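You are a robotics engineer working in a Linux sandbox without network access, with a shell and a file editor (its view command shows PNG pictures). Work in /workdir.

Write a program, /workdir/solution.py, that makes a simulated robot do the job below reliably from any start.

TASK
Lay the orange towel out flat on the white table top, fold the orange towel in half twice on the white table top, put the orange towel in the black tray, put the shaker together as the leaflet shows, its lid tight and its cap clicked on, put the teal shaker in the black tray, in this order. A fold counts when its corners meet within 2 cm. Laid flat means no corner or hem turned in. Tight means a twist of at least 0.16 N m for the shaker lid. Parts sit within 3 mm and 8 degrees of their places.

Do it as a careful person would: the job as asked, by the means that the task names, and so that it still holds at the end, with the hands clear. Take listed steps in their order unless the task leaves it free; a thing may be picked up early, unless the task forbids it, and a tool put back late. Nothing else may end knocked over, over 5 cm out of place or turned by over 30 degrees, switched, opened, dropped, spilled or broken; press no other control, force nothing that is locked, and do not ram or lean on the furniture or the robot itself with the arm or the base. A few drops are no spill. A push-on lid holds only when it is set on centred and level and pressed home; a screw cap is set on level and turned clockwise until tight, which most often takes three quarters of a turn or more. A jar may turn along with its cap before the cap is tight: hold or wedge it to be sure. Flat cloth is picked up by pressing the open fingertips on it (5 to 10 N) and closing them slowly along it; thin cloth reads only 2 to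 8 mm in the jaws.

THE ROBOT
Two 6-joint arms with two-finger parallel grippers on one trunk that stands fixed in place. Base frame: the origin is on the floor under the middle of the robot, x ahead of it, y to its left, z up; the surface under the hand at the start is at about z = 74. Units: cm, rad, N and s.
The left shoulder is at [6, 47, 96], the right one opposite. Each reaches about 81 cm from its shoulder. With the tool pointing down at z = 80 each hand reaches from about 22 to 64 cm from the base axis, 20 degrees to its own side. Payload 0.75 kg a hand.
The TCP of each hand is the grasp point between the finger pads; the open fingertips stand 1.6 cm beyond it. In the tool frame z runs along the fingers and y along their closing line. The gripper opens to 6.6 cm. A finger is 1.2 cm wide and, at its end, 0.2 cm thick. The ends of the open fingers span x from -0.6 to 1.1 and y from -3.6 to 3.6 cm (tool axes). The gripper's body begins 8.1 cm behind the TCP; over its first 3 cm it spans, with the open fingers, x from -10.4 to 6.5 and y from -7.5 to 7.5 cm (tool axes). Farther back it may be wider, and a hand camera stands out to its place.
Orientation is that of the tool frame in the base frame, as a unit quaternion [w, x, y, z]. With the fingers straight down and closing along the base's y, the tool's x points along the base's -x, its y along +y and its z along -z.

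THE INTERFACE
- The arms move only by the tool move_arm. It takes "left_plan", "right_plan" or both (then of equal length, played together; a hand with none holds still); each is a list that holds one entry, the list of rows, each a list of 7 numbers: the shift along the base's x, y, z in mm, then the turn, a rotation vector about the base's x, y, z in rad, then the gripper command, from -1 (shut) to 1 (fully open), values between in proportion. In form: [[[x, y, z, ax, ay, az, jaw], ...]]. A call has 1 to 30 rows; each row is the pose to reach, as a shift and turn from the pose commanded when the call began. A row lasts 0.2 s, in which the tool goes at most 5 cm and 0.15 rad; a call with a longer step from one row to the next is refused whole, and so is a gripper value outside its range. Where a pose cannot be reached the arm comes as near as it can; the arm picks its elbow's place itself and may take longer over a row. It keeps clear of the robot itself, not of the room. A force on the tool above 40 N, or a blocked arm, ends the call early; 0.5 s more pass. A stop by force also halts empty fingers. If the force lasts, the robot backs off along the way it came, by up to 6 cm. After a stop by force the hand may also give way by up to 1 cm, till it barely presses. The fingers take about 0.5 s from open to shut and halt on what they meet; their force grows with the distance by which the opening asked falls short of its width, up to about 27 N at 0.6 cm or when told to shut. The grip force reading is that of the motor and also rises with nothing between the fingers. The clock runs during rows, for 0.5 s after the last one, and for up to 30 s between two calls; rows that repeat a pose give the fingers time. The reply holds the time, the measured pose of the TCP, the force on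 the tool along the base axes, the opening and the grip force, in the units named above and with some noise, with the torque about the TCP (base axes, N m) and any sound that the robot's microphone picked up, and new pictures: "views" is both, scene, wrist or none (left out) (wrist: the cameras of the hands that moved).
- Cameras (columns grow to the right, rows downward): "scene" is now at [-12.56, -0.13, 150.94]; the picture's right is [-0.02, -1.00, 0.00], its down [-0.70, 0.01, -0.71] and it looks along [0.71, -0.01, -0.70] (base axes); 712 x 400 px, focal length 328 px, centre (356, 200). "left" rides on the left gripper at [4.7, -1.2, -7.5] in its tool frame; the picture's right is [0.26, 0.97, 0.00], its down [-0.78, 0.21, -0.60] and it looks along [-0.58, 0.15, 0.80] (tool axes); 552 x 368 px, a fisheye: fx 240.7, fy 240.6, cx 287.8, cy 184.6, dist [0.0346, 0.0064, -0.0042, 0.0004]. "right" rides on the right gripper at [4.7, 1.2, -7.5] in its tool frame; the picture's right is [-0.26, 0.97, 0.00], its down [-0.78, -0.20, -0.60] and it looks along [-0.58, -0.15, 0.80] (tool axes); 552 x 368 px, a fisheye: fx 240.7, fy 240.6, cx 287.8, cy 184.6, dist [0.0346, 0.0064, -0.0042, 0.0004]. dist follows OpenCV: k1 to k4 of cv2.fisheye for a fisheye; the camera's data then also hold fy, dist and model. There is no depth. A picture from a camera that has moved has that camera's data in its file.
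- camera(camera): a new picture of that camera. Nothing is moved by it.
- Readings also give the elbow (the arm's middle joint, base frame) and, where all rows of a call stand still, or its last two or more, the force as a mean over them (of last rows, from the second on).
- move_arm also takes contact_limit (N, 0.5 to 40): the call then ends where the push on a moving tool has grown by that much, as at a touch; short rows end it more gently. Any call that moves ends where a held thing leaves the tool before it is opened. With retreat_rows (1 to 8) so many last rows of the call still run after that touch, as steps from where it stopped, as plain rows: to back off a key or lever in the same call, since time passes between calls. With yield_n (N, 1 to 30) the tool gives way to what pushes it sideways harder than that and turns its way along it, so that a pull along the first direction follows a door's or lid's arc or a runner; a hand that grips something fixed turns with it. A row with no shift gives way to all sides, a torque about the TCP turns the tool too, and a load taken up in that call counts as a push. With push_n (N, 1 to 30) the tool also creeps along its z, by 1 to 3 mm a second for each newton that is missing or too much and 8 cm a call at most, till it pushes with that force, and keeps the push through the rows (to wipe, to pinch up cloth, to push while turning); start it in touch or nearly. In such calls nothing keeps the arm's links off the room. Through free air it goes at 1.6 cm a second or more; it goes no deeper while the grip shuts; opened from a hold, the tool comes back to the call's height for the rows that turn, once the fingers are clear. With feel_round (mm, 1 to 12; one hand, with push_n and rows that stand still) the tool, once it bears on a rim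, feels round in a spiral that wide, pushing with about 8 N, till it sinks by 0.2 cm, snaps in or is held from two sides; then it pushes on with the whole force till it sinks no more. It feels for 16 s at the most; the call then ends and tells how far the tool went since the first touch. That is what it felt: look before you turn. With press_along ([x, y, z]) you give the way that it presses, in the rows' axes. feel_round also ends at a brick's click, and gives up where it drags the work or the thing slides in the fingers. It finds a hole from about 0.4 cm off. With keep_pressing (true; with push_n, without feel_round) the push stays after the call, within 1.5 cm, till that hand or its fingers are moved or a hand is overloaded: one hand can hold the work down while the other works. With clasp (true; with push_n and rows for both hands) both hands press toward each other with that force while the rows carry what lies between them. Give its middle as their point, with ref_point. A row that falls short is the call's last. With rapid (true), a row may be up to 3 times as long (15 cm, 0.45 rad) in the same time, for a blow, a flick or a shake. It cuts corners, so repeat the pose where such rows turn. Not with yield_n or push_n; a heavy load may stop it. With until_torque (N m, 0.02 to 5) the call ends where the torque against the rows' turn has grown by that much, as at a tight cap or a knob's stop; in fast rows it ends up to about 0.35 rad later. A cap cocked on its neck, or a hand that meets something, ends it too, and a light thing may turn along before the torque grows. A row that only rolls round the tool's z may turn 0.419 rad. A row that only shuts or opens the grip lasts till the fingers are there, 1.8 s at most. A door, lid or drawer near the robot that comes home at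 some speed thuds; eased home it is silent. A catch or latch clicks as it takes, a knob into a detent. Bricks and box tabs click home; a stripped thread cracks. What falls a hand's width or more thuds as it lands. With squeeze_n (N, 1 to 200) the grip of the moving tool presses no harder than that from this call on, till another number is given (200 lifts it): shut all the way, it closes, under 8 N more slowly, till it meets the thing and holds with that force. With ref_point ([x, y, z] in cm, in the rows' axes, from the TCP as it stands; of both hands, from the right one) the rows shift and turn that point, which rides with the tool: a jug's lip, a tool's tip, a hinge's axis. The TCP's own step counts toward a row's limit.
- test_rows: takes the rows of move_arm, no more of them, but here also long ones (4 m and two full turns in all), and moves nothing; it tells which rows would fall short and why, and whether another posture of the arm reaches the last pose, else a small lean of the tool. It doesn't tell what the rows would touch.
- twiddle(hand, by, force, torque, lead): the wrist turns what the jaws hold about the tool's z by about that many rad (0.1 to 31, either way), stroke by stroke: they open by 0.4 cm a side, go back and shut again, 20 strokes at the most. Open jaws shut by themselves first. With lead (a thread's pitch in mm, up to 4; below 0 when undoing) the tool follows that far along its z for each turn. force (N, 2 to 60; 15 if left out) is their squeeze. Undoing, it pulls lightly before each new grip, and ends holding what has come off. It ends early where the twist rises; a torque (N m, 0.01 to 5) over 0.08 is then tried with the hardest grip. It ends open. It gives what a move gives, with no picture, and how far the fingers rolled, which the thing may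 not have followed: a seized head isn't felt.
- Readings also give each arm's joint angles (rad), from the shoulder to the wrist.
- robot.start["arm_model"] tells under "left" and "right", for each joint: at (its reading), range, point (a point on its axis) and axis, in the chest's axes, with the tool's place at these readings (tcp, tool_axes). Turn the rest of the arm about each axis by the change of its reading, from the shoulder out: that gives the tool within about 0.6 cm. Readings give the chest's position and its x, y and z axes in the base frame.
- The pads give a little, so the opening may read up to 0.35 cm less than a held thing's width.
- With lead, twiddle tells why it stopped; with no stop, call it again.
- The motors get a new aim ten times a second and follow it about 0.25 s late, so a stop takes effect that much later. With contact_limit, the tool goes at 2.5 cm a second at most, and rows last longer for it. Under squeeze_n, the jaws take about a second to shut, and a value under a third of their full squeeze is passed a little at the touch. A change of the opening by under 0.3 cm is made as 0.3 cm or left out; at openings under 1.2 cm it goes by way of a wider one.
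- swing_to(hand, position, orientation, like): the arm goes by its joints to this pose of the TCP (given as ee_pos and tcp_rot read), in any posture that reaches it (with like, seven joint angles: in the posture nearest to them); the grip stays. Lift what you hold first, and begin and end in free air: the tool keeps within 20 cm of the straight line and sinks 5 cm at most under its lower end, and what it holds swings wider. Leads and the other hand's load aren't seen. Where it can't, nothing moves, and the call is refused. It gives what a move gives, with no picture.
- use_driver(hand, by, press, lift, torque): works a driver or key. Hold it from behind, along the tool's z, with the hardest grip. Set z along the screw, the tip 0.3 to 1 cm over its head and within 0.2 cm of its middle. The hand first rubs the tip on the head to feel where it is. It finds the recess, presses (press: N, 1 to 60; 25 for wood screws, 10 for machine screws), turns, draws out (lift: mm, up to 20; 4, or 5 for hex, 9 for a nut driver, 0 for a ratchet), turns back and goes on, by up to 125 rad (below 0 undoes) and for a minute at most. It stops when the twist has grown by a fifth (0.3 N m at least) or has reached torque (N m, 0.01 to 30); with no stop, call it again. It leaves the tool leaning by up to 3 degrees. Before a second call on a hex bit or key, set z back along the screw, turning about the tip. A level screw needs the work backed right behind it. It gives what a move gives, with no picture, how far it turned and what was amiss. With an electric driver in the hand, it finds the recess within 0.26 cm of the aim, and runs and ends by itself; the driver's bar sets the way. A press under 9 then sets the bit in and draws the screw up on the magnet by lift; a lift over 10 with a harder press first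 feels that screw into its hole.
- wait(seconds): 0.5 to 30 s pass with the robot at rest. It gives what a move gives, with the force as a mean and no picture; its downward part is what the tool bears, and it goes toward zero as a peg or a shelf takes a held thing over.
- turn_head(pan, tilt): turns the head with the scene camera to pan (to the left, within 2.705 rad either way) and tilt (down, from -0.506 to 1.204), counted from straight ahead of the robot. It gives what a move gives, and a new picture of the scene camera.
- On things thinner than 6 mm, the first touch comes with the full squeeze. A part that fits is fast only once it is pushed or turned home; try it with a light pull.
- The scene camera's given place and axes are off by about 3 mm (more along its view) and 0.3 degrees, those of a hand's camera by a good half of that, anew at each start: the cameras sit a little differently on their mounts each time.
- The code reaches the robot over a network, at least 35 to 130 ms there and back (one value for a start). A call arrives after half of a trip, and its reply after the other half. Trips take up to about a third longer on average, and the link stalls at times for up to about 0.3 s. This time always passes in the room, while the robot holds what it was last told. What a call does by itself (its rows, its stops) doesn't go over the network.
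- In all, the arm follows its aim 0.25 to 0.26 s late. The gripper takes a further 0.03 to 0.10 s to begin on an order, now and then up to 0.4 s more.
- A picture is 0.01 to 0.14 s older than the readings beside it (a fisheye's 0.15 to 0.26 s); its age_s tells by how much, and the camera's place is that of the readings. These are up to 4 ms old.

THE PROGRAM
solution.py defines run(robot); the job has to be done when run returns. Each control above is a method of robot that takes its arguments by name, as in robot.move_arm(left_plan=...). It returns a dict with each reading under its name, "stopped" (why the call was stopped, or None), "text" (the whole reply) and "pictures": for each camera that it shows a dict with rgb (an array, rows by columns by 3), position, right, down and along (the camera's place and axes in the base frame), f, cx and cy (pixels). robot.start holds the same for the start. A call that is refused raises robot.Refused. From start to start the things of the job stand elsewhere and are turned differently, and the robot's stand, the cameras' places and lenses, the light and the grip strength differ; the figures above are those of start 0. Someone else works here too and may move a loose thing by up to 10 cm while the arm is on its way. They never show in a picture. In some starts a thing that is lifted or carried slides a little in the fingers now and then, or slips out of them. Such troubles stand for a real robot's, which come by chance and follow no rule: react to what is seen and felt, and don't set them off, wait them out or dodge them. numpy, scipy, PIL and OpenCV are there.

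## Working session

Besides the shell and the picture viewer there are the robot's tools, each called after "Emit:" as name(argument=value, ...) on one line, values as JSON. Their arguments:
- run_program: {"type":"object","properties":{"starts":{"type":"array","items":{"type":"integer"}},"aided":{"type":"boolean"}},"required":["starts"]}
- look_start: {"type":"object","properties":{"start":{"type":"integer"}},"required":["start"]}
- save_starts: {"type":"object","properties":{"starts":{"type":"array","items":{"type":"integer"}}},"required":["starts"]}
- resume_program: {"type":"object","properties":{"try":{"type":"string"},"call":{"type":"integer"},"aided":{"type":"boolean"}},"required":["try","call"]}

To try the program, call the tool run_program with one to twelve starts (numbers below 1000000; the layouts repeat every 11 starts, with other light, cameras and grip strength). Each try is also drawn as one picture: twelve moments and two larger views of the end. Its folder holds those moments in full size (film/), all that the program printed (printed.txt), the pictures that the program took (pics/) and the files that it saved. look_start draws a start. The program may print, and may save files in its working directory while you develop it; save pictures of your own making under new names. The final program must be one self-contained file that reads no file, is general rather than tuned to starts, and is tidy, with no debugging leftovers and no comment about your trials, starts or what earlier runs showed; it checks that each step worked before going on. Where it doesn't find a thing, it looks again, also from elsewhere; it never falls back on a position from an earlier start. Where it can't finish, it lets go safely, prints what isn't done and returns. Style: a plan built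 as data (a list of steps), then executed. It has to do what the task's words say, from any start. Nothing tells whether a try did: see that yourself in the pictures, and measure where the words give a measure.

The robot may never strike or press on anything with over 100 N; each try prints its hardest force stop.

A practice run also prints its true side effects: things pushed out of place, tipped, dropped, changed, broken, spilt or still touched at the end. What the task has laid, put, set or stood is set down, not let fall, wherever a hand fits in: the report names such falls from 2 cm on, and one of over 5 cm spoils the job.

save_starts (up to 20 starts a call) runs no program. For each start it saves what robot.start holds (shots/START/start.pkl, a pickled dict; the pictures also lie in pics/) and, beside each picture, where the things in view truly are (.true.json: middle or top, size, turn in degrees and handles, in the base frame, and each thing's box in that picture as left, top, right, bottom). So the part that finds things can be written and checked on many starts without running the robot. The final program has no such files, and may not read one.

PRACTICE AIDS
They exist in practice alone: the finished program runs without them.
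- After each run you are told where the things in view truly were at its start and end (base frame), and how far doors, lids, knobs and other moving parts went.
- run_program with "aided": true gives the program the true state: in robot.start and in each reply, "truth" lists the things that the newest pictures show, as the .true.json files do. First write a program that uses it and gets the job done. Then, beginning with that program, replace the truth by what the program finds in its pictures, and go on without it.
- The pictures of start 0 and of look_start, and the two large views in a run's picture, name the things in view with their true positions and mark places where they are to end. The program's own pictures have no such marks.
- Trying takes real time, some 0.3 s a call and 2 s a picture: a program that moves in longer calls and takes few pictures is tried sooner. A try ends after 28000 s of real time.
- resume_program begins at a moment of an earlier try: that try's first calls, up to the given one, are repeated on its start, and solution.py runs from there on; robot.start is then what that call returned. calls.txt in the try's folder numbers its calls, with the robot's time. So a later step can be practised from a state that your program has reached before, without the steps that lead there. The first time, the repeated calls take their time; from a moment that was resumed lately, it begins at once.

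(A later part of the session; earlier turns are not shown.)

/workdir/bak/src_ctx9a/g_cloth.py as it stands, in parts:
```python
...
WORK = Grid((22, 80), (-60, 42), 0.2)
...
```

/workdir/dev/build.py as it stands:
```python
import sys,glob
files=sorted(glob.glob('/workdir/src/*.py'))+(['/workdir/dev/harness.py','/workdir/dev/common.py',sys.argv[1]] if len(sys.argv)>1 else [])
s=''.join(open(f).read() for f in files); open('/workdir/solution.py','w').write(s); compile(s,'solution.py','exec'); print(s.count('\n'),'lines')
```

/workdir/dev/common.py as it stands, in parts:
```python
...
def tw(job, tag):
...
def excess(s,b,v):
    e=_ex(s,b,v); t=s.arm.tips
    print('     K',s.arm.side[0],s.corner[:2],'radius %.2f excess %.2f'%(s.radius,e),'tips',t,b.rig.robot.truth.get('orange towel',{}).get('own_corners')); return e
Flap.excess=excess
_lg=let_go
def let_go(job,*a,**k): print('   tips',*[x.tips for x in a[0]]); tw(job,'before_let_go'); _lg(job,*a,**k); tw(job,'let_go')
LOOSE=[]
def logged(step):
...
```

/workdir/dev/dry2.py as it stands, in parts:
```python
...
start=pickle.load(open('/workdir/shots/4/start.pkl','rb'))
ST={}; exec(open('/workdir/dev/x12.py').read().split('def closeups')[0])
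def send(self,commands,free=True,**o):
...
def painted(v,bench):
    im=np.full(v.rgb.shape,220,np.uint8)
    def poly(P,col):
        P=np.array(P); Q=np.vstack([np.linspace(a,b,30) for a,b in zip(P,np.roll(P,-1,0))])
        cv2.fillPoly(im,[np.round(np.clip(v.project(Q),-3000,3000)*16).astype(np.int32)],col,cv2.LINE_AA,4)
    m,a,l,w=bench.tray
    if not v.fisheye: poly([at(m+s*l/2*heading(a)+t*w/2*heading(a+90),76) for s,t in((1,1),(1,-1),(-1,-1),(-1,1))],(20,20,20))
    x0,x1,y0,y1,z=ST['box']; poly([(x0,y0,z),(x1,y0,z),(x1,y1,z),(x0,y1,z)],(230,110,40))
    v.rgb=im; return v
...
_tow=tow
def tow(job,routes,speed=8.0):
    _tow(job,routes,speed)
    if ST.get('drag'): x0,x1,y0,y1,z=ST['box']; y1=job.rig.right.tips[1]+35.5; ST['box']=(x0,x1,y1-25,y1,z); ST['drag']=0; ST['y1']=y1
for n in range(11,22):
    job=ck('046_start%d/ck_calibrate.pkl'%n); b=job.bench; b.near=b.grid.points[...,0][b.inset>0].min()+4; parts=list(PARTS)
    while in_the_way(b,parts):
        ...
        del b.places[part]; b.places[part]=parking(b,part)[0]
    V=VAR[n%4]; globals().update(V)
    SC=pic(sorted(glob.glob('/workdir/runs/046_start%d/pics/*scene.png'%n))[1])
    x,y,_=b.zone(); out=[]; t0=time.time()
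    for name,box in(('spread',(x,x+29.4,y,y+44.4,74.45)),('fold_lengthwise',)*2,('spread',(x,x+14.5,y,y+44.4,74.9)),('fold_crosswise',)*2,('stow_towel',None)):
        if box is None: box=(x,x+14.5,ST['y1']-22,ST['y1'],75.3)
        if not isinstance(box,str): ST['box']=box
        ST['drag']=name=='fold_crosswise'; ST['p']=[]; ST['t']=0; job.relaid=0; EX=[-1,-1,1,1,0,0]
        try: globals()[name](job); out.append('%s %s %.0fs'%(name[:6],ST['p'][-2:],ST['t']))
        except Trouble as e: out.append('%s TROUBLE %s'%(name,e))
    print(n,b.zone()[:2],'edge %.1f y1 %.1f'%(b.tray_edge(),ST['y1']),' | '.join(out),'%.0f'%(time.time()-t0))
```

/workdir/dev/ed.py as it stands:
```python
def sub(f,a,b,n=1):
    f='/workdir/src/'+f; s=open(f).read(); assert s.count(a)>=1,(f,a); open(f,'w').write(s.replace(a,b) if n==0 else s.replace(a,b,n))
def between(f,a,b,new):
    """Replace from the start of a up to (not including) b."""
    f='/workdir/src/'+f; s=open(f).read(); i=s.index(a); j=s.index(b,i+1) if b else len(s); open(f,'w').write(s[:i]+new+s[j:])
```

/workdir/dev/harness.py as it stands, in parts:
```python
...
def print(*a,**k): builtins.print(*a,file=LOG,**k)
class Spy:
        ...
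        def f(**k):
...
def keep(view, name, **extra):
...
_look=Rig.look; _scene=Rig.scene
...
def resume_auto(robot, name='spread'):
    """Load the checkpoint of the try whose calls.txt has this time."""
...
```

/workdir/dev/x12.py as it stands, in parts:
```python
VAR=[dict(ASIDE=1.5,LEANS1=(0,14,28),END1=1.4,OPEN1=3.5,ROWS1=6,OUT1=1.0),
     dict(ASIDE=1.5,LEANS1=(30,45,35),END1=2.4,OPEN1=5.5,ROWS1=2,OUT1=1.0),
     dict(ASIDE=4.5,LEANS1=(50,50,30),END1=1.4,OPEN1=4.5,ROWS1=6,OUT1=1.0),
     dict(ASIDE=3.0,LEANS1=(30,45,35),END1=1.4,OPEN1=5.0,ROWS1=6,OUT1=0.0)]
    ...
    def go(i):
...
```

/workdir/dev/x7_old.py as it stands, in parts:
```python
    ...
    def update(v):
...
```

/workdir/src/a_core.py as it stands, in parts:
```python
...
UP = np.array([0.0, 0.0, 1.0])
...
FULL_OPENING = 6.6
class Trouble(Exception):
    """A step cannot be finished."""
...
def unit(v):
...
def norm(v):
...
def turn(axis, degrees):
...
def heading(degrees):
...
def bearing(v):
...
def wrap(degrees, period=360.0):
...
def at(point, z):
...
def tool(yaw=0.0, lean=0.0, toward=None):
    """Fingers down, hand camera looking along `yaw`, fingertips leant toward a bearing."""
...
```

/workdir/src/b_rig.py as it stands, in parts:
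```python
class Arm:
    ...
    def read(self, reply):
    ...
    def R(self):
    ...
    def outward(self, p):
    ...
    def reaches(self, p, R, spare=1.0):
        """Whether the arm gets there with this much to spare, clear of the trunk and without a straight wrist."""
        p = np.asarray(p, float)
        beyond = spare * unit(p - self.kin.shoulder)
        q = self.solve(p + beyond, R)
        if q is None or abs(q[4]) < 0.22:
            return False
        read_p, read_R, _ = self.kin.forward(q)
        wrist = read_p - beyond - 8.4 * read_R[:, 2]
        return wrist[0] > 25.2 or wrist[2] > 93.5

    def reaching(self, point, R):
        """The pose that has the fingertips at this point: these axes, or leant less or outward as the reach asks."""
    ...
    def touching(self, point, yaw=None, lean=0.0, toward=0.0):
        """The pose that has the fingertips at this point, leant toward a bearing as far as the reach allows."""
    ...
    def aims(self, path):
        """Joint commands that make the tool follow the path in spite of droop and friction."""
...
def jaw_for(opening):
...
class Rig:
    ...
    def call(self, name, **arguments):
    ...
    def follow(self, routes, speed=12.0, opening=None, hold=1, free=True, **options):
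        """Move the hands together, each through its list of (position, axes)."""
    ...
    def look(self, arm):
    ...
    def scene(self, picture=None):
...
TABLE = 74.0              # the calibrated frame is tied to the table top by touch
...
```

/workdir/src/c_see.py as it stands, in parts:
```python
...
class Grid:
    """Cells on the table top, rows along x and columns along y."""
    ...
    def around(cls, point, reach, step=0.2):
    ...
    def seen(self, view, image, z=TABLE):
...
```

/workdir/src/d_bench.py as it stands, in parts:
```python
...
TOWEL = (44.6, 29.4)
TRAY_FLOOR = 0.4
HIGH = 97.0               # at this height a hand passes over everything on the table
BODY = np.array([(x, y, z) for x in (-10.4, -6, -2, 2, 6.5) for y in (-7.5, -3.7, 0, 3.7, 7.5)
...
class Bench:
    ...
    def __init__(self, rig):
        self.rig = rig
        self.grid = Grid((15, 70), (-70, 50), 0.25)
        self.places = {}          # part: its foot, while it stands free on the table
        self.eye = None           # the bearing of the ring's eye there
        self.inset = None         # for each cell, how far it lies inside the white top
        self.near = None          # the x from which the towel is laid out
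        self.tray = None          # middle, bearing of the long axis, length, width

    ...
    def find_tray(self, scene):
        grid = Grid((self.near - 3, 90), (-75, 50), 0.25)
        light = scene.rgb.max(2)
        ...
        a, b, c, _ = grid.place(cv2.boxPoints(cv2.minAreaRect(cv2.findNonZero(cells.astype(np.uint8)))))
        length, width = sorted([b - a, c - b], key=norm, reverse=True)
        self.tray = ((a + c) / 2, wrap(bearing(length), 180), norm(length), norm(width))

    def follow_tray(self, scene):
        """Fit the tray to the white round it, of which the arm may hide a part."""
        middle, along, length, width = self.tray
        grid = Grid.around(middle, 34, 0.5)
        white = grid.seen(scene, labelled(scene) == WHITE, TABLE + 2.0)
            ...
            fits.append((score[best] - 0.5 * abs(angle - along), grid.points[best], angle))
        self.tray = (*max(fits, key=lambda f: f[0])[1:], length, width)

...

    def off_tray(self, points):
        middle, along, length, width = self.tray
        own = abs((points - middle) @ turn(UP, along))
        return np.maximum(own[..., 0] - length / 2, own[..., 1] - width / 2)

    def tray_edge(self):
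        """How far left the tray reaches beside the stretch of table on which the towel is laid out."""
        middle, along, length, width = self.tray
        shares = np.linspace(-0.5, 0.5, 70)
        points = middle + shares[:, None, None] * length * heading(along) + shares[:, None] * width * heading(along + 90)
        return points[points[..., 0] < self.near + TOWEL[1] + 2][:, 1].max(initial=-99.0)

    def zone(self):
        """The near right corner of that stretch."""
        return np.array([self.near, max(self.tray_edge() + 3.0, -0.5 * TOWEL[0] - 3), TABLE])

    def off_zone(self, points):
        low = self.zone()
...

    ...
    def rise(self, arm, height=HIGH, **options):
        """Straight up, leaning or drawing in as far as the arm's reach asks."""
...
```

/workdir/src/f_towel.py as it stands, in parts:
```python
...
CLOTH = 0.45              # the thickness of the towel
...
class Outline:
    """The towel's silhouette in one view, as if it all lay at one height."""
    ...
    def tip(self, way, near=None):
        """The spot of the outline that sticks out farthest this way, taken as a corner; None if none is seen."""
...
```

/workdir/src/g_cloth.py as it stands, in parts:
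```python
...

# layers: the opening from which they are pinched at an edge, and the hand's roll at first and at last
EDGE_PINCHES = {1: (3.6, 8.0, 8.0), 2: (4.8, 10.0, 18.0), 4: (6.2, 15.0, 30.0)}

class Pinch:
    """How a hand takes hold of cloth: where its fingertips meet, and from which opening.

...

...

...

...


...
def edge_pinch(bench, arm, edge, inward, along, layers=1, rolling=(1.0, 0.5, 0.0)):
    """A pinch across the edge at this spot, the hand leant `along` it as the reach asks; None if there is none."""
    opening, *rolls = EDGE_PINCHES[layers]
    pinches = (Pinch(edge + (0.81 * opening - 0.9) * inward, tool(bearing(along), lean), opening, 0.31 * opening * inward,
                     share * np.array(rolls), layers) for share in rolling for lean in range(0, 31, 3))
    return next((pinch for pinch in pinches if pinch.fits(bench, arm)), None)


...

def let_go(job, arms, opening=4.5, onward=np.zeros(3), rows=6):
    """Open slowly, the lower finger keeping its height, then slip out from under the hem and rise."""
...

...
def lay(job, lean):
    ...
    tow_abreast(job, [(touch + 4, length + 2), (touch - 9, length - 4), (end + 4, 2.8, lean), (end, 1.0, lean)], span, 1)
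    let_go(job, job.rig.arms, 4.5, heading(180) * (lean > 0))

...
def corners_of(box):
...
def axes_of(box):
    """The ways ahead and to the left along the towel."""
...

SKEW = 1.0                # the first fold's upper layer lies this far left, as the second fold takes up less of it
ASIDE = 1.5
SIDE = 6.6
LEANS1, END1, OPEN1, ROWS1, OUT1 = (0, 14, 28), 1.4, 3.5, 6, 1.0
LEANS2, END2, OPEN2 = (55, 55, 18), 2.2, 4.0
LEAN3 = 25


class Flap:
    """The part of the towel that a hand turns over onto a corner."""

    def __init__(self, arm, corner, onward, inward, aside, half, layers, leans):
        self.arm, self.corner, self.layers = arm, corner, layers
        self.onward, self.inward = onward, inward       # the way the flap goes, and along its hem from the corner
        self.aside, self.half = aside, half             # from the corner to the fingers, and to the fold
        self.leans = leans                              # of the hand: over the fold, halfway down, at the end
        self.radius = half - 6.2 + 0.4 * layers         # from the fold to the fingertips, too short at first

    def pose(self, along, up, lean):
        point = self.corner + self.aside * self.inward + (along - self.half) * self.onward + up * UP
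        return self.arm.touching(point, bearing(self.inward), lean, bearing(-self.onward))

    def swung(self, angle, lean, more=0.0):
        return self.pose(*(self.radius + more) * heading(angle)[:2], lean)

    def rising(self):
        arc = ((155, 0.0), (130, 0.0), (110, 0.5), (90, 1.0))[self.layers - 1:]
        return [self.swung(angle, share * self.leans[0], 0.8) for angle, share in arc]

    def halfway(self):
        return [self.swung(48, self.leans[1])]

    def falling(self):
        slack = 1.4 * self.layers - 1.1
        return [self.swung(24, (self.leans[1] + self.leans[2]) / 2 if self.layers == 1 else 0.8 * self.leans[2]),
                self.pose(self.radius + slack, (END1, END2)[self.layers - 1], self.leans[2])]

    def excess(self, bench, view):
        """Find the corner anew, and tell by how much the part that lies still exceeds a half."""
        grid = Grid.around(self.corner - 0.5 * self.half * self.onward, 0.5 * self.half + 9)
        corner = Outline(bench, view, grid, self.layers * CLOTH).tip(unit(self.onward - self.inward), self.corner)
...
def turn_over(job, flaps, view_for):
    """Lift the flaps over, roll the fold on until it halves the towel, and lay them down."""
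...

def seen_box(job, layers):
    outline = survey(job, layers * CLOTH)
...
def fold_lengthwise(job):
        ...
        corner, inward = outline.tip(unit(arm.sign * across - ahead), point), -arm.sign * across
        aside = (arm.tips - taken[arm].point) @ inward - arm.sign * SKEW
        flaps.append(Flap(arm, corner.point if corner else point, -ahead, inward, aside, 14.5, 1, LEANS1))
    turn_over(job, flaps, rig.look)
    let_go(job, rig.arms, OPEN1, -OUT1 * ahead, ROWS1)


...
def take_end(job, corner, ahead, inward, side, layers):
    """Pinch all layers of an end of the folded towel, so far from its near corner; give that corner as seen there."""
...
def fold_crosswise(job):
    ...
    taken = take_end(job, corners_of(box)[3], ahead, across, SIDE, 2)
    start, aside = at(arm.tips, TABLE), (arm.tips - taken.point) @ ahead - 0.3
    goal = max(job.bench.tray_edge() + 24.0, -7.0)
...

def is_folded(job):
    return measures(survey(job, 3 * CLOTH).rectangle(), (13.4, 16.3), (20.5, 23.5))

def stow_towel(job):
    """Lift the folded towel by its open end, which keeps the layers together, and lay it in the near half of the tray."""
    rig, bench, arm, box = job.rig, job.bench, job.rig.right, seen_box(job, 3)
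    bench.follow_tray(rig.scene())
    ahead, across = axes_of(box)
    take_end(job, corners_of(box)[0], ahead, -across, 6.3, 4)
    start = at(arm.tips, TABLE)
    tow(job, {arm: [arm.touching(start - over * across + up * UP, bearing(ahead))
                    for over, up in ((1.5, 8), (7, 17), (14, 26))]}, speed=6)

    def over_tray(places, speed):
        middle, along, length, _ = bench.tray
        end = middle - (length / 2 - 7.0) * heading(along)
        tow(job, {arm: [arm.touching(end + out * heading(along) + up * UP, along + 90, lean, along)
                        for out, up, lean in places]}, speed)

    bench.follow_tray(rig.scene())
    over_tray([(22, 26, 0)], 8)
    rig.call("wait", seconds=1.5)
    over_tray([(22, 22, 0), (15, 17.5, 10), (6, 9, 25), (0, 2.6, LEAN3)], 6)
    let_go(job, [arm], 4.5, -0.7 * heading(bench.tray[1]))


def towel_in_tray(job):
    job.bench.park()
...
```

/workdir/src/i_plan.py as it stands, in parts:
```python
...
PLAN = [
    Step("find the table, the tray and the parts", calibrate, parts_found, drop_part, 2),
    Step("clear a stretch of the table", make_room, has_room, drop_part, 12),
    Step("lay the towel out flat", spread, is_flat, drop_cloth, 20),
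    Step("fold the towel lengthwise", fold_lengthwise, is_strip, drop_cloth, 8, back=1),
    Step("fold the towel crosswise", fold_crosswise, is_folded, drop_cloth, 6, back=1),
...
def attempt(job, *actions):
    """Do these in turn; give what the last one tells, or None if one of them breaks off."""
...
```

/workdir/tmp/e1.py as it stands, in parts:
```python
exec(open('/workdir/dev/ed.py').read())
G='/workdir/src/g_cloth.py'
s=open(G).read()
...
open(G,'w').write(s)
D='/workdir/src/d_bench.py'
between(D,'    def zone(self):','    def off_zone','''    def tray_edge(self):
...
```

```bash
cd /workdir && cat > tmp/e7.py <<'E'
exec(open('/workdir/dev/ed.py').read())
# tray of known size
sub('d_bench.py',"TRAY_FLOOR = 0.4\n","TRAY = (36.5, 24.0)       # its length and width, as the rim shows from the head\nTRAY_FLOOR = 0.4\n")
sub('d_bench.py',"# middle, bearing of the long axis, length, width","# its middle, and the bearing of its long axis")
sub('d_bench.py',"""        length, width = sorted([b - a, c - b], key=norm, reverse=True)
        self.tray = ((a + c) / 2, wrap(bearing(length), 180), norm(length), norm(width))
""","""        self.tray = ((a + c) / 2, wrap(bearing(max(b - a, c - b, key=norm)), 180))
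        self.follow_tray(scene)
""")
sub('d_bench.py',"middle, along, length, width = self.tray\n        grid","(middle, along), (length, width) = self.tray, TRAY\n        grid")
sub('d_bench.py',"self.tray = (*max(fits, key=lambda f: f[0])[1:], length, width)","self.tray = max(fits, key=lambda f: f[0])[1:]")
between('d_bench.py',"    def off_tray(","    def off_zone",'''    def off_tray(self, points):
        middle, along = self.tray
        return (abs((points - middle) @ turn(UP, along))[..., :2] - np.array(TRAY) / 2).max(-1)

    def tray_edge(self, depth):
        """How far left the tray reaches beside the near stretch of the table, so deep."""
        middle, along = self.tray
        shares = np.linspace(-0.5, 0.5, 70)
        points = (middle + shares[:, None, None] * TRAY[0] * heading(along)
                  + shares[:, None] * TRAY[1] * heading(along + 90))
        return points[points[..., 0] < self.near + depth + 2][:, 1].max(initial=-99.0)

    def zone(self):
        """The near right corner of the stretch on which the towel is laid out."""
        return np.array([self.near, max(self.tray_edge(TOWEL[1]) + 3.0, -0.5 * TOWEL[0] - 3), TABLE])

''')
g='g_cloth.py'
between(g,"# layers: the opening from","class Pinch",'''# So many layers are pinched at an edge: from this opening, so far in, with this pin, and these rolls at first and last.
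EDGE_PINCHES = {1: (3.6, 2.0, 1.1, 8.0, 8.0), 2: (4.8, 3.0, 1.5, 10.0, 18.0), 4: (6.0, 3.0, 1.9, 15.0, 30.0)}


''')
between(g,"    opening, *rolls = EDGE","    return next((pinch for pinch in pinches",'''    opening, inset, pin, *rolls = EDGE_PINCHES[layers]
    pinches = (Pinch(edge + inset * inward, tool(bearing(along), lean), opening, pin * inward, share * np.array(rolls), layers)
               for share in rolling for lean in range(0, 31, 3))
''')
between(g,"def let_go(","def tow(",'''def open_on_cloth(job, arms, opening, onward):
    """Open slowly, the lower finger keeping its height."""
    shares = np.arange(1, 7) / 6
    job.rig.send({arm: (arm.aims([(arm.p + share * (opening / 2 * abs(arm.R[2, 1]) * UP + 0.5 * onward), arm.R, None)
                                  for share in shares]), [jaw_for(share * opening) for share in shares])
                  for arm in arms})


def let_go(job, arms, onward=np.zeros(3)):
    """Open, slip out from under the hem and rise."""
    open_on_cloth(job, arms, 4.5, onward)
    job.rig.follow({arm: [arm.reaching(arm.tips + out * onward + up * UP, arm.R) for out, up in ((2.0, 1), (2.5, 6))]
                    for arm in arms}, speed=4)


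''')
sub(g,"let_go(job, job.rig.arms, 4.5, heading(180) * (lean > 0))","let_go(job, job.rig.arms, heading(180) * (lean > 0))")
between(g,"SKEW = 1.0","def seen_box",'''SKEW = 1.0                # the first fold's upper layer lies this far left, as the second fold takes up less of it
ASIDE = 1.5
SIDE = 6.6
SPREAD1, SMOOTH, PULL2, DRIFT2 = 0.4, 0.5, 12.15, -0.7
LEAN3, DRAG3 = 45, 24


class Flap:
    """The part of the towel that a hand turns over onto a corner."""

    def __init__(self, arm, corner, onward, inward, aside, half, layers, leans):
        self.arm, self.corner, self.layers = arm, corner, layers
        self.onward, self.inward = onward, inward       # the way the flap goes, and along its hem from the corner
        self.aside, self.half = aside, half             # from the corner to the fingers, and to the fold
        self.leans = leans                              # of the hand: over the fold, halfway down, at the end
        self.radius = half - 5.4 + 0.4 * layers         # from the fold to the fingertips, too short at first

    def pose(self, along, up, lean):
        point = self.corner + self.aside * self.inward + (along - self.half) * self.onward + up * UP
        return self.arm.touching(point, bearing(self.inward), lean, bearing(-self.onward))

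    def swung(self, angle, lean):
        return self.pose(*self.radius * heading(angle)[:2], lean)

    def rising(self):
        arc = ((155, 0.0), (130, 0.0), (110, 0.5), (90, 1.0))[self.layers - 1:]
        return [self.swung(angle, share * self.leans[0]) for angle, share in arc]

    def halfway(self):
        return [self.swung(48, self.leans[1])]

    def falling(self):
        slack = 1.4 * self.layers - 1.1
        return [self.swung(24, (self.leans[1] + self.leans[2]) / 2 if self.layers == 1 else 0.8 * self.leans[2]),
                self.pose(self.radius + slack, 0.6 + 0.8 * self.layers, self.leans[2])]

    def smoothing(self):
        """The open hand goes on, and its rear finger strokes the curled end down."""
        up = 2 * self.layers * CLOTH + SMOOTH
        return [self.pose(max(self.half - 1.0, self.radius + 1.4 * self.layers), up + 0.7, 0.5 * self.leans[2]),
                self.pose(self.half + 1.0, up, 0), self.pose(self.half + 2.4, up, 0), self.pose(self.half + 2.6, 7.0, 0)]

    def excess(self, bench, view):
        """Find the corner anew, and tell by how much the part that lies still exceeds a half; None if that is not seen."""
        grid = Grid.around(self.corner - 0.5 * self.half * self.onward, 0.5 * self.half + 9)
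        corner = Outline(bench, view, grid, self.layers * CLOTH).tip(unit(self.onward - self.inward), self.corner)
        fold = Outline(bench, view, grid, 2 * self.layers * CLOTH).tip(unit(-self.onward - 0.5 * self.inward),
                                                                       self.corner - self.half * self.onward)
        if corner is None or fold is None:
            return None
        self.corner = corner.point
        return (corner.point - fold.point) @ self.onward - self.half


def lay_flaps(job, flaps):
    tow(job, {flap.arm: flap.falling() for flap in flaps}, speed=5)
    open_on_cloth(job, [flap.arm for flap in flaps], 3.0 + 0.5 * flaps[0].layers, flaps[0].onward)
    job.rig.follow({flap.arm: flap.smoothing() for flap in flaps}, speed=4)


''')
sub(g,"""        aside = (arm.tips - taken[arm].point) @ inward - arm.sign * SKEW
        flaps.append(Flap(arm, corner.point if corner else point, -ahead, inward, aside, 14.5, 1, LEANS1))
    turn_over(job, flaps, rig.look)
    let_go(job, rig.arms, OPEN1, -OUT1 * ahead, ROWS1)
""","""        aside = (arm.tips - taken[arm].point) @ inward - arm.sign * SKEW - SPREAD1
        flaps.append(Flap(arm, corner.point if corner else point, -ahead, inward, aside, 14.5, 1, (0, 14, 28)))
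    tow(job, {flap.arm: flap.rising() for flap in flaps}, speed=6)
    for flap in flaps:
        flap.radius = np.clip(7.2 + (flap.excess(job.bench, rig.look(flap.arm)) or 0.0), 9.7, 10.8)
    for _ in range(4):
        tow(job, {flap.arm: flap.halfway() for flap in flaps}, speed=5)
        excesses = [flap.excess(job.bench, rig.look(flap.arm)) or 0.0 for flap in flaps]
        if max(excesses) < 0.45:
            break
        for flap, excess in zip(flaps, excesses):
            flap.radius = min(flap.radius + np.clip(1.2 * excess, 0.5, 1.5) * (excess > 0.45), 13.4)
    lay_flaps(job, flaps)
""")
between(g,"    start, aside = at(arm.tips, TABLE), (arm.tips - taken.point)","def is_folded",'''    start, aside = at(arm.tips, TABLE), (arm.tips - taken.point) @ ahead + DRIFT2
    goal = max(job.bench.tray_edge(TOWEL[1] / 2) + 26.5, -7.0)
    tow(job, {arm: [arm.touching(start - back * across + up * UP, bearing(ahead))
                    for back, up in ((1, 6), (7, 10), (start[1] - goal + 35.3, 12))]}, speed=6)
    corner = Outline(job.bench, rig.scene(), WORK, 2 * CLOTH).tip(
        unit(across - ahead), box[0] + (goal - box[0][1]) * across)
    if corner is None:
        raise Trouble("the left end of the towel is not to be seen")
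    flap = Flap(arm, corner.point, across, ahead, aside, 22.0, 2, (55, 55, 18))
    tow(job, {arm: flap.rising()}, speed=6)
    flap.radius = PULL2 + np.clip(flap.excess(job.bench, rig.scene()) or 5.3, 3.8, 6.8)
    tow(job, {arm: flap.halfway()}, speed=5)
    flap.excess(job.bench, rig.scene())
    lay_flaps(job, [flap])


''')
between(g,"def stow_towel","def towel_in_tray",'''def stow_towel(job):
    """Lift the folded towel by its last fold, trail its open end into the tray and draw it to the tray's near end."""
    rig, bench, arm, box = job.rig, job.bench, job.rig.right, seen_box(job, 3)
    bench.follow_tray(rig.scene())
    ahead, across = axes_of(box)
    take_end(job, corners_of(box)[3], ahead, across, 7.0, 4)
    start = at(arm.tips, TABLE)
    tow(job, {arm: [arm.touching(start + over * across + up * UP, bearing(ahead))
                    for over, up in ((1.5, 8), (7, 17), (13, 26))]}, speed=6)

    def over_tray(places, speed):
        middle, along = bench.tray
        end = middle - (TRAY[0] / 2 - 7.0) * heading(along)
        tow(job, {arm: [arm.touching(end + out * heading(along) + up * UP, along - 90, lean, along)
                        for out, up, lean in places]}, speed)

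    bench.follow_tray(rig.scene())
    over_tray([(DRAG3 + 1, 26, 0)], 8)
    rig.call("wait", seconds=1.5)
    over_tray([(DRAG3, 21, 0), (DRAG3 - 7, 15, 15), (9, 6.5, 35), (4, 2.8, LEAN3), (0, 2.6, LEAN3)], 6)
    let_go(job, [arm], -0.7 * heading(bench.tray[1]))


''')
E
python3 tmp/e7.py
cat > dev/x13.py <<'E'
def closeup(job,tag):
    rig=job.rig; t=rig.robot.truth['orange towel']; c=np.array(t['own_corners']); mid=np.array(t.get('centre',c.mean(0))[:2])
    groups=[(rig.left,c[c[:,1]>mid[1]]),(rig.right,c[c[:,1]<=mid[1]])] if tag=='f1' else [(rig.right,c)]
    for arm,g in groups:
        p=at(g.mean(0),TABLE); yaw=bearing(mid-p[:2])
        if tag=='f1': yaw=-45*arm.sign
        if abs(wrap(yaw-arm.outward(p)))>140: yaw=arm.outward(p)+140*np.sign(wrap(yaw-arm.outward(p)))
        job.bench.go(arm,*arm.touching(p-1.5*heading(yaw)+6.5*UP,yaw),opening=FULL_OPENING)
        keep(_look(rig,arm),'close_%s_%s'%(tag,arm.side),truth=t)
_tow=tow
def tow(job,routes,speed=8.0):
    _tow(job,routes,speed)
    if TRACE[0]: print('   tips',*[a.tips for a in routes],'lean',*[int(np.degrees(np.arccos(-a.R[2,2]))) for a in routes]); tw(job,'tow')
TRACE=[0]
def main(robot):
    job=resume_auto(robot); job.bench.tray=job.bench.tray[:2]
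    Q=open('/workdir/dev/queue.txt').read().split('\n'); open('/workdir/dev/queue.txt','w').write('\n'.join(Q[1:]))
    print('VARIANT',Q[0]); exec(Q[0],globals()); L=[logged(s) for s in PLAN]
    for i,tag in((3,'f1'),(4,'f2'),(5,'f3')):
        TRACE[0]=i==5
        if attempt(job,L[i].do,L[i].check) is None: break
        if tag in globals().get('CLOSE','f3'): attempt(job,lambda j: closeup(j,tag))
E
python3 - <<'E'
s=open('/workdir/dev/common.py').read()
s=s.replace("'radius %.2f excess %.2f'%(s.radius,e)","'radius %.2f excess %.2f'%(s.radius,-9 if e is None else e)")
s=s.replace("""_lg=let_go
def let_go(job,*a,**k): print('   tips',*[x.tips for x in a[0]]); tw(job,'before_let_go'); _lg(job,*a,**k); tw(job,'let_go')
""","""_oc=open_on_cloth
def open_on_cloth(job,*a,**k): print('   tips',*[x.tips for x in a[0]],'lean',*[int(np.degrees(np.arccos(-x.R[2,2]))) for x in a[0]]); tw(job,'before_open'); _oc(job,*a,**k); tw(job,'opened')
""")
open('/workdir/dev/common.py','w').write(s)
s=open('/workdir/dev/dry2.py').read()
s=s.replace("; exec(open('/workdir/dev/x12.py').read().split('def closeups')[0])","").replace("m,a,l,w=bench.tray","m,a=bench.tray; l,w=TRAY").replace("    V=VAR[n%4]; globals().update(V)\n","").replace("b=job.bench; b.near","b=job.bench; b.tray=b.tray[:2]; b.near").replace("b.tray_edge()","b.tray_edge(15)").replace("EX=[-1,-1,1,1,0,0]","EX=[0,0,1,1,3,3] if name=='fold_lengthwise' else [0,5.3]")
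s=s.replace("        except Trouble","""        except Trouble""").replace("out.append('%s %s %.0fs'%(name[:6],ST['p'][-2:],ST['t']))","out.append('%s %s %.0fs L%d'%(name[:6],ST['p'][-1:],ST['t'],ST.get('lean',-1)))")
s=s.replace("for n in range(11,22):","""_oc=open_on_cloth
def open_on_cloth(job,arms,*a): ST['lean']=np.degrees(np.arccos(-arms[-1].R[2,2])); _oc(job,arms,*a)
for n in range(11,22):""").replace("('spread',(x,x+29.4,y,y+44.4,74.45)),('fold_lengthwise',)*2,('spread',(x,x+14.5,y,y+44.4,74.9)),('fold_crosswise',)*2","('fold_lengthwise',(x,x+29.4,y,y+44.4,74.45)),('fold_crosswise',(x,x+14.5,y,y+44.4,74.9))")
open('/workdir/dev/dry2.py','w').write(s)
E
python3 dev/dry2.py 2>&1 | cut -c1-230
```

```text
11 [ 29.   -24.97] edge -28.0 y1 -1.5 fold_l [(8.0, 6)] 38s L27 | fold_c [(18.0, 0)] 46s L18 | stow_t [(30.0, 0)] 48s L18 4
12 [ 29.   -25.14] edge -29.7 y1 -3.3 fold_l [(8.0, 6)] 39s L27 | fold_c [(18.0, 0)] 46s L18 | stow_t [(30.0, 0)] 48s L45 4
13 [ 29.25 -25.3 ] edge -37.7 y1 -7.0 fold_l [(8.0, 9)] 39s L27 | fold_c [(18.0, 0)] 47s L18 | stow_t [(30.0, 0)] 48s L45 3
14 [ 29.5  -21.52] edge -27.8 y1 -1.4 fold_l [(8.0, 21)] 39s L27 | fold_c [(18.0, 0)] 47s L18 | stow_t [(30.0, 0)] 47s L45 4
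15 [ 29.25 -21.08] edge -24.1 y1 2.4 fold_l [(8.0, 18)] 39s L27 | fold_c [(18.0, 0)] 46s L11 | stow_towel TROUBLE the right hand cannot reach [ 42. -38.  78.] 4
16 [ 28.75 -25.3 ] edge -33.1 y1 -6.6 fold_l [(8.0, 3)] 39s L27 | fold_c [(18.0, 0)] 47s L18 | stow_t [(30.0, 0)] 47s L45 3
17 [ 29.   -24.05] edge -28.2 y1 -1.7 fold_l [(8.0, 9)] 38s L27 | fold_c [(18.0, 0)] 46s L18 | stow_t [(30.0, 0)] 49s L45 4
18 [ 28.75 -25.3 ] edge -29.7 y1 -3.2 fold_l [(8.0, 3)] 39s L27 | fold_c [(18.0, 0)] 46s L18 | stow_t [(30.0, 0)] 48s L15 3
19 [ 29.25 -21.5 ] edge -26.5 y1 -0.0 fold_l [(8.0, 15)] 38s L27 | fold_c [(18.0, 0)] 46s L18 | stow_t [(30.0, 0)] 48s L43 3
20 [ 29.5 -25.3] edge -28.3 y1 -1.9 fold_l [(8.0, 6)] 39s L27 | fold_c [(18.0, 0)] 45s L18 | stow_t [(30.0, 0)] 48s L12 3
21 [ 29.25 -23.97] edge -27.0 y1 -0.5 fold_l [(8.0, 9)] 39s L27 | fold_c [(18.0, 0)] 46s L18 | stow_t [(30.0, 0)] 48s L18 3
```

```bash
cd /workdir && sed -i 's/if q is None or abs(q\[4\]) < 0.22:/if q is None or q[4] < 0.22:/' src/b_rig.py && python3 dev/dry2.py 2>&1 | cut -c1-230 | awk -F'|' '{print $1,$3}'; grep -c . runs/048_start25/calls.txt; sed -n 274,279p runs/048_start25/calls.txt; ls runs/048_start25/ck*; cat > dev/queue.txt <<'E'
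CLOSE='f1 f2 f3'
E
python3 dev/build.py dev/x13.py
```

```text
11 [ 29.   -24.97] edge -28.0 y1 -1.5 fold_l [(8.0, 6)] 38s L27   stow_t [(30.0, 0)] 48s L18 4
12 [ 29.   -25.14] edge -29.7 y1 -3.3 fold_l [(8.0, 6)] 39s L27   stow_t [(30.0, 0)] 47s L15 3
13 [ 29.25 -25.3 ] edge -37.7 y1 -7.0 fold_l [(8.0, 9)] 39s L27   stow_t [(30.0, 0)] 48s L33 4
14 [ 29.5  -21.52] edge -27.8 y1 -1.4 fold_l [(8.0, 21)] 39s L27   stow_t [(30.0, 0)] 47s L18 4
15 [ 29.25 -21.08] edge -24.1 y1 2.4 fold_l [(8.0, 18)] 39s L27   stow_towel TROUBLE the right hand cannot reach [ 42. -38.  78.] 3
16 [ 28.75 -25.3 ] edge -33.1 y1 -6.6 fold_l [(8.0, 3)] 39s L27   stow_t [(30.0, 0)] 47s L15 3
17 [ 29.   -24.05] edge -28.2 y1 -1.7 fold_l [(8.0, 9)] 38s L27   stow_t [(30.0, 0)] 48s L21 4
18 [ 28.75 -25.3 ] edge -29.7 y1 -3.2 fold_l [(8.0, 3)] 39s L27   stow_t [(30.0, 0)] 48s L15 3
19 [ 29.25 -21.5 ] edge -26.5 y1 -0.0 fold_l [(8.0, 15)] 38s L27   stow_t [(30.0, 0)] 47s L12 3
20 [ 29.5 -25.3] edge -28.3 y1 -1.9 fold_l [(8.0, 6)] 39s L27   stow_t [(30.0, 0)] 48s L12 4
21 [ 29.25 -23.97] edge -27.0 y1 -0.5 fold_l [(8.0, 9)] 39s L27   stow_t [(30.0, 0)] 48s L18 4
689
274 514.3 s move_arm
275 514.3 s camera
276 514.5 s camera
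277 514.6 s camera
278 520.7 s move_arm
279 525.9 s move_arm
runs/048_start25/ck_calibrate.pkl
runs/048_start25/ck_make_room.pkl
runs/048_start25/ck_spread.pkl
2554 lines
```

```bash
cd /workdir && python3 - <<'E'
exec(open('/workdir/dev/ed.py').read())
sub('g_cloth.py',"along - 90, lean, along)","along - 90, lean, arm.outward(end))")
E
python3 dev/dry2.py 2>&1 | cut -c1-230 | awk -F'|' '{print $3}'; python3 dev/build.py dev/x13.py
```

```text
 stow_t [(30.0, 0)] 48s L15 4
 stow_t [(30.0, 0)] 47s L15 4
 stow_t [(30.0, 0)] 48s L18 4
 stow_t [(30.0, 0)] 47s L18 3
 stow_t [(30.0, 0)] 49s L15 3
 stow_t [(30.0, 0)] 47s L15 4
 stow_t [(30.0, 0)] 48s L21 4
 stow_t [(30.0, 0)] 48s L12 4
 stow_t [(30.0, 0)] 47s L12 4
 stow_t [(30.0, 0)] 48s L12 4
 stow_t [(30.0, 0)] 48s L15 3
2554 lines
```

Emit:
resume_program(try="048_start25", call=276, aided=true)

```text
start 25: the program ran to its end; ended at 698 s after 95 calls; force stops 1, the hardest at 40 N; side effects: none; picture: runs/049_start25/film.png
truly, at the start (base frame, cm): orange towel middle [62.2, 12.5, 76.7], its own corners [[65.8, 21.8, 74.3], [59.8, 7.1, 74.3], [56.1, -2.1, 74.3], [67.3, 22.3, 74.4]], 22% lying open; white table top top [59.5, -9.0, 74.0], turned -90.0 degrees; black tray top [50.7, -39.1, 74.4], turned -77.0 degrees; teal shaker middle [51.6, 17.8, 81.5], turned -91.0 degrees; whisk ball middle [35.8, 14.2, 75.8], turned -89.0 degrees; yellow strainer middle [30.7, 30.5, 75.1], turned -76.0 degrees; carry ring middle [43.5, 31.6, 74.4], turned 0.0 degrees; shaker lid middle [60.8, 25.7, 76.3], turned 56.0 degrees; spout cap middle [48.4, 24.9, 74.8], turned 82.0 degrees; orange seal cup middle [41.5, 57.3, 74.6], turned -90.0 degrees; coil spring middle [46.5, 57.2, 74.7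], turned -90.0 degrees; orange seal cup middle [41.5, 51.8, 74.6], turned -90.0 degrees; screw bonnet middle [52.5, 57.8, 74.8], turned 90.0 degrees; coil spring middle [46.5, 51.7, 74.7], turned -90.0 degrees; tap body middle [51.8, 90.8, 77.2], turned -90.0 degrees; screw bonnet middle [52.5, 50.8, 74.8], turned 90.0 degrees
truly, at the end (base frame, cm): orange towel middle [47.8, -39.9, 75.7], its own corners [[57.4, -31.7, 75.3], [58.4, -33.1, 75.4], [55.1, -30.9, 75.6], [55.0, -32.7, 74.6]], 27% lying open; white table top top [59.5, -9.0, 74.0], turned -90.0 degrees; black tray top [50.7, -39.1, 74.4], turned -77.0 degrees; teal shaker middle [60.6, 33.3, 81.5], turned -163.0 degrees; whisk ball middle [34.3, 35.7, 75.8], turned -33.0 degrees; yellow strainer middle [30.7, 30.5, 75.1], turned -76.0 degrees; carry ring middle [43.5, 31.6, 74.4], turned 0.0 degrees; shaker lid middle [53.3, 34.8, 76.3], turned 64.0 degrees; spout cap middle [27.7, 35.8, 74.8], turned 68.0 degrees; black tray middle [50.7, -39.1, 75.4], turned -77.0 degrees; orange seal cup middle [41.5, 57.3, 74.6], turned -90.0 degrees; orange seal cup middle [41.5, 51.8, 74.6], turned -90.0 degrees; blue tap lever middle [42.7, 44.7, 74.8], turned -90.0 degrees; coil spring middle [46.5, 51.7, 74.7], turned -90.0 degrees; shaker leaflet middle [77.1, 0.6, 87.3], turned -91.0 degrees; screw bonnet middle [52.5, 57.8, 74.8], turned 90.0 degrees
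```

```bash
cd /workdir && cat > tmp/q.py <<'E'
# compact fold log: corners named A,B (left bottom/top), C,D (right top/bottom)
import sys,glob,re,numpy as np
np.set_printoptions(precision=1,suppress=True,linewidth=200)
def C(l): return np.array(eval(l[l.index('[['):l.index(']]')+2]))
for d in sorted(glob.glob('/workdir/runs/%s*'%sys.argv[1])):
    L=open(d+'/log.txt').read().split('\n'); o=None; stage=0; print('==',d[14:],end='')
    for l in L:
        if l.startswith('VARIANT'): print(' '+l,end='')
        if l.startswith('PINCH'):
            p=eval(l[6:]); stage=p[0][1]; print('\n  P',[x[1:] for x in p] if stage>1 else [x[-1] for x in p],end=' '); new=stage==1
        if l.startswith('     K'): w=re.findall(r'-?[\d.]+',l); print(l.split()[1]+'%.1f:%.1f'%(float(w[2]),float(w[3])),end=' ')
        if l.startswith('   tips'): tips=l[8:]
        if l.startswith('>> ') and '[[' in l:
            c=C(l); tag=l.split()[1]
            if tag=='pinch_up' and stage==1:
                g=np.argsort(-c[:,1]); o=sorted(g[:2],key=lambda k:c[k,0])+sorted(g[2:],key=lambda k:-c[k,0]); continue
            if o is None or tag=='spread': continue
            A,B,Cc,D=c[o]; f=lambda n,p,q:'%s(%.1f %.1f z%.1f)'%(n,*(p-q)[:2],p[2]-74)
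            s=f('B',B,A)+' '+f('C-D',Cc,D) if stage==1 or stage==2 and tag=='pinch_up' else 'A%s '%(A-[0,0,74])+' '.join(f(n,p,A) for n,p in zip('BCD',(B,Cc,D)))
            print('\n     %-9s'%tag[:9],l.split()[2],s,tips if tag in('tow','before_open') else '',end=' ')
        if l.startswith('   box'): print('sides',l[l.rindex('['):-2],end=' ')
        if l.startswith(('trouble','CHECK','Trace')) or 'STOPPED' in l: print('<%s>'%l.strip()[:70],end=' ')
    print()
E
python3 tmp/q.py 049; cd runs/049_start25; python3 ../../dev/mos.py ../../tmp/m.png 4 0.7 0 v/*close*.png
```

```text
== 049_start25 VARIANT CLOSE='f1 f2 f3'
  P [0.23, 0.2] l9.5:3.3 r9.5:3.7 l10.5:-0.1 r10.8:0.0 
     before_op c297 B(3.1 0.6 z2.8) C-D(2.9 2.2 z2.4) [34.52 22.75 75.47] [ 34.68 -18.82  75.35] lean 28 27 
     opened    c299 B(1.3 -0.2 z2.5) C-D(2.6 1.2 z1.6)  sides [14.81, 44.82, 14.71, 44.47] 
     fold_leng c305 B(1.0 0.1 z0.9) C-D(2.6 1.2 z1.6)  <CHECK fold_lengthwise True c305 t563 gaps [1.   2.86]> 
  P [(2, [37.9, -18.2], 18.0, 0, 4.8, 0.7)] 
     pinch_up  c321 B(0.8 -0.3 z0.9) C-D(3.7 2.5 z6.8)  r17.4:5.5 r17.6:0.5 
     before_op c329 A[30.1  1.4  0.3] B(0.9 -0.3 z0.9) C(3.2 -1.4 z5.1) D(1.5 -1.7 z1.4) [37.   -2.37 76.6 ] lean 11 
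     opened    c331 A[30.2  1.4  0.3] B(0.8 -0.3 z0.9) C(3.0 0.9 z2.2) D(1.4 -1.6 z1.5)  sides [14.69, 21.97, 15.8 , 22.42] 
     fold_cros c336 A[30.3  2.6  0.3] B(0.8 -0.3 z0.9) C(2.4 0.8 z1.2) D(1.2 -1.6 z1.6)  <CHECK fold_crosswise True c336 t625 gaps [0.85 1.36 1.94 2.   2.53 2.6> <[348] move_arm STOPPED: stopped in row 3 (right hand): the force on th> 
  P [(4, [36.5, -16.5], 30.0, 0, 6.0, 0.85)] 
     pinch_up  c351 A[30.   1.2  0.3] B(0.8 -0.3 z0.9) C(2.3 0.7 z1.3) D(0.0 -1.7 z1.1)  
     tow       c353 A[30.4 -6.7  4.9] B(1.2 1.4 z6.0) C(2.4 2.7 z6.1) D(-0.2 2.9 z8.8) [ 37.07  -3.65 100.14] lean 2 
     tow       c357 A[ 58.9 -31.1   4.1] B(2.3 0.1 z5.0) C(4.8 -0.4 z5.4) D(3.2 2.3 z8.7) [ 64.37 -34.93  99.87] lean 17 
     tow       c361 A[ 55.1 -32.7   0.6] B(2.4 0.9 z1.3) C(3.4 -0.4 z1.4) D(0.1 1.8 z1.7) [ 40.73 -40.84  76.82] lean 18 
     before_op c362 A[ 55.1 -32.7   0.6] B(2.4 0.9 z1.3) C(3.4 -0.4 z1.4) D(0.1 1.8 z1.7) [ 40.73 -40.84  76.82] lean 18 
     opened    c364 A[ 55.  -32.7   0.6] B(2.4 1.0 z1.3) C(3.4 -0.4 z1.4) D(0.1 1.8 z1.6)  
     stow_towe c369 A[ 55.  -32.7   0.6] B(2.4 1.0 z1.3) C(3.4 -0.4 z1.4) D(0.1 1.8 z1.6)  <CHECK stow_towel True c369 t691 gaps [1.72 1.8  2.44 2.6  3.42 3.97]> 
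```

View /workdir/tmp/m.png

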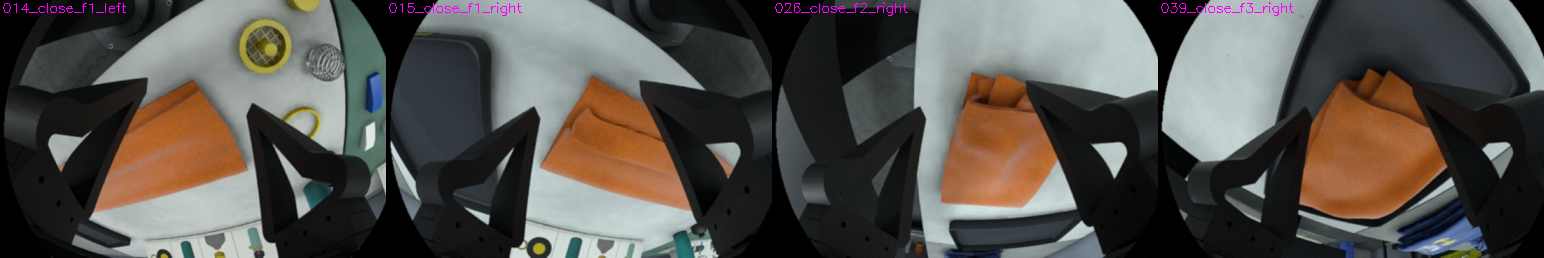

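```bash
cd /workdir/runs/049_start25; ls v | tr '\n' ' '; python3 ../../dev/mos.py ../../tmp/m.png 3 2.0 0 v/*close_f1_left.png:130,80,390,320 v/*close_f1_right.png:190,80,450,320 v/*close_f2_right.png:190,80,450,320 v/*opened_scene.png:190,150,450,330; sed -n '/^34[5-9]\|^35[01]/p' trace.txt | cut -c1-20,85-200
```

```text
001_scene_c277.pkl 001_scene_c277.png 002_left_c280.pkl 002_left_c280.png 003_right_c281.pkl 003_right_c281.png 004_pinch_up_scene.pkl 004_pinch_up_scene.png 005_scene_c289.pkl 005_scene_c289.png 006_left_c291.pkl 006_left_c291.png 007_right_c292.pkl 007_right_c292.png 008_left_c294.pkl 008_left_c294.png 009_right_c295.pkl 009_right_c295.png 010_before_open_scene.pkl 010_before_open_scene.png 011_opened_scene.pkl 011_opened_scene.png 012_scene_c304.pkl 012_scene_c304.png 013_fold_lengthwise_scene.pkl 013_fold_lengthwise_scene.png 014_close_f1_left.pkl 014_close_f1_left.png 015_close_f1_right.pkl 015_close_f1_right.png 016_scene_c313.pkl 016_scene_c313.png 017_right_c315.pkl 017_right_c315.png 018_pinch_up_scene.pkl 018_pinch_up_scene.png 019_scene_c323.pkl 019_scene_c323.png 020_scene_c325.pkl 020_scene_c325.png 021_scene_c327.pkl 021_scene_c327.png 022_before_open_scene.pkl 022_before_open_scene.png 023_opened_scene.pkl 023_opened_scene.png 024_scene_c335.pkl 024_scene_c335.png 025_fold_crosswise_scene.pkl 025_fold_crosswise_scene.png 026_close_f2_right.pkl 026_close_f2_right.png 027_scene_c341.pkl 027_scene_c341.png 028_scene_c342.pkl 028_scene_c342.png 029_right_c344.pkl 029_right_c344.png 030_pinch_up_scene.pkl 030_pinch_up_scene.png 031_tow_scene.pkl 031_tow_scene.png 032_scene_c354.pkl 032_scene_c354.png 033_tow_scene.pkl 033_tow_scene.png 034_tow_scene.pkl 034_tow_scene.png 035_before_open_scene.pkl 035_before_open_scene.png 036_opened_scene.pkl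 036_opened_scene.png 037_scene_c368.pkl 037_scene_c368.png 038_stow_towel_scene.pkl 038_stow_towel_scene.png 039_close_f3_right.pkl 039_close_f3_right.png 345 move_arm t644.4 3, -0.4, -0.4] r tips [ 36.55 -18.32  76.27] z [ 0.01  0.26 -0.97] o 6.00 F [-6.4, -3.7, 2.1]
346 move_arm t645.4 .1, -0.6, -0.7] r tips [ 36.38 -18.36  76.33] z [ 0.01  0.26 -0.97] o 6.00 F [5.8, 5.5, -4.8]
347 move_arm t647.6 .3, 0.4, -0.5] r tips [ 36.56 -18.53  74.85] z [ 0.01  0.26 -0.97] o 6.05 F [-10.8, -9.4, 20.2]
348 move_arm t648.7 .3, -0.2, 0.5] r tips [ 36.74 -18.73  74.86] z [ 0.01  0.31 -0.95] o 4.20 F [-3.3, -3.2, 2.2]
349 move_arm t651.1 .8, -0.4, 0.2] r tips [ 37.09 -16.42  75.16] z [ 0.02  0.51 -0.86] o 0.88 F [-0.8, -2.8, 1.8]
350 move_arm t652.7 .6, -0.2, 0.1] r tips [ 36.98 -16.41  77.33] z [ 0.02  0.51 -0.86] o 0.85 F [4.4, 2.7, -5.5]
```

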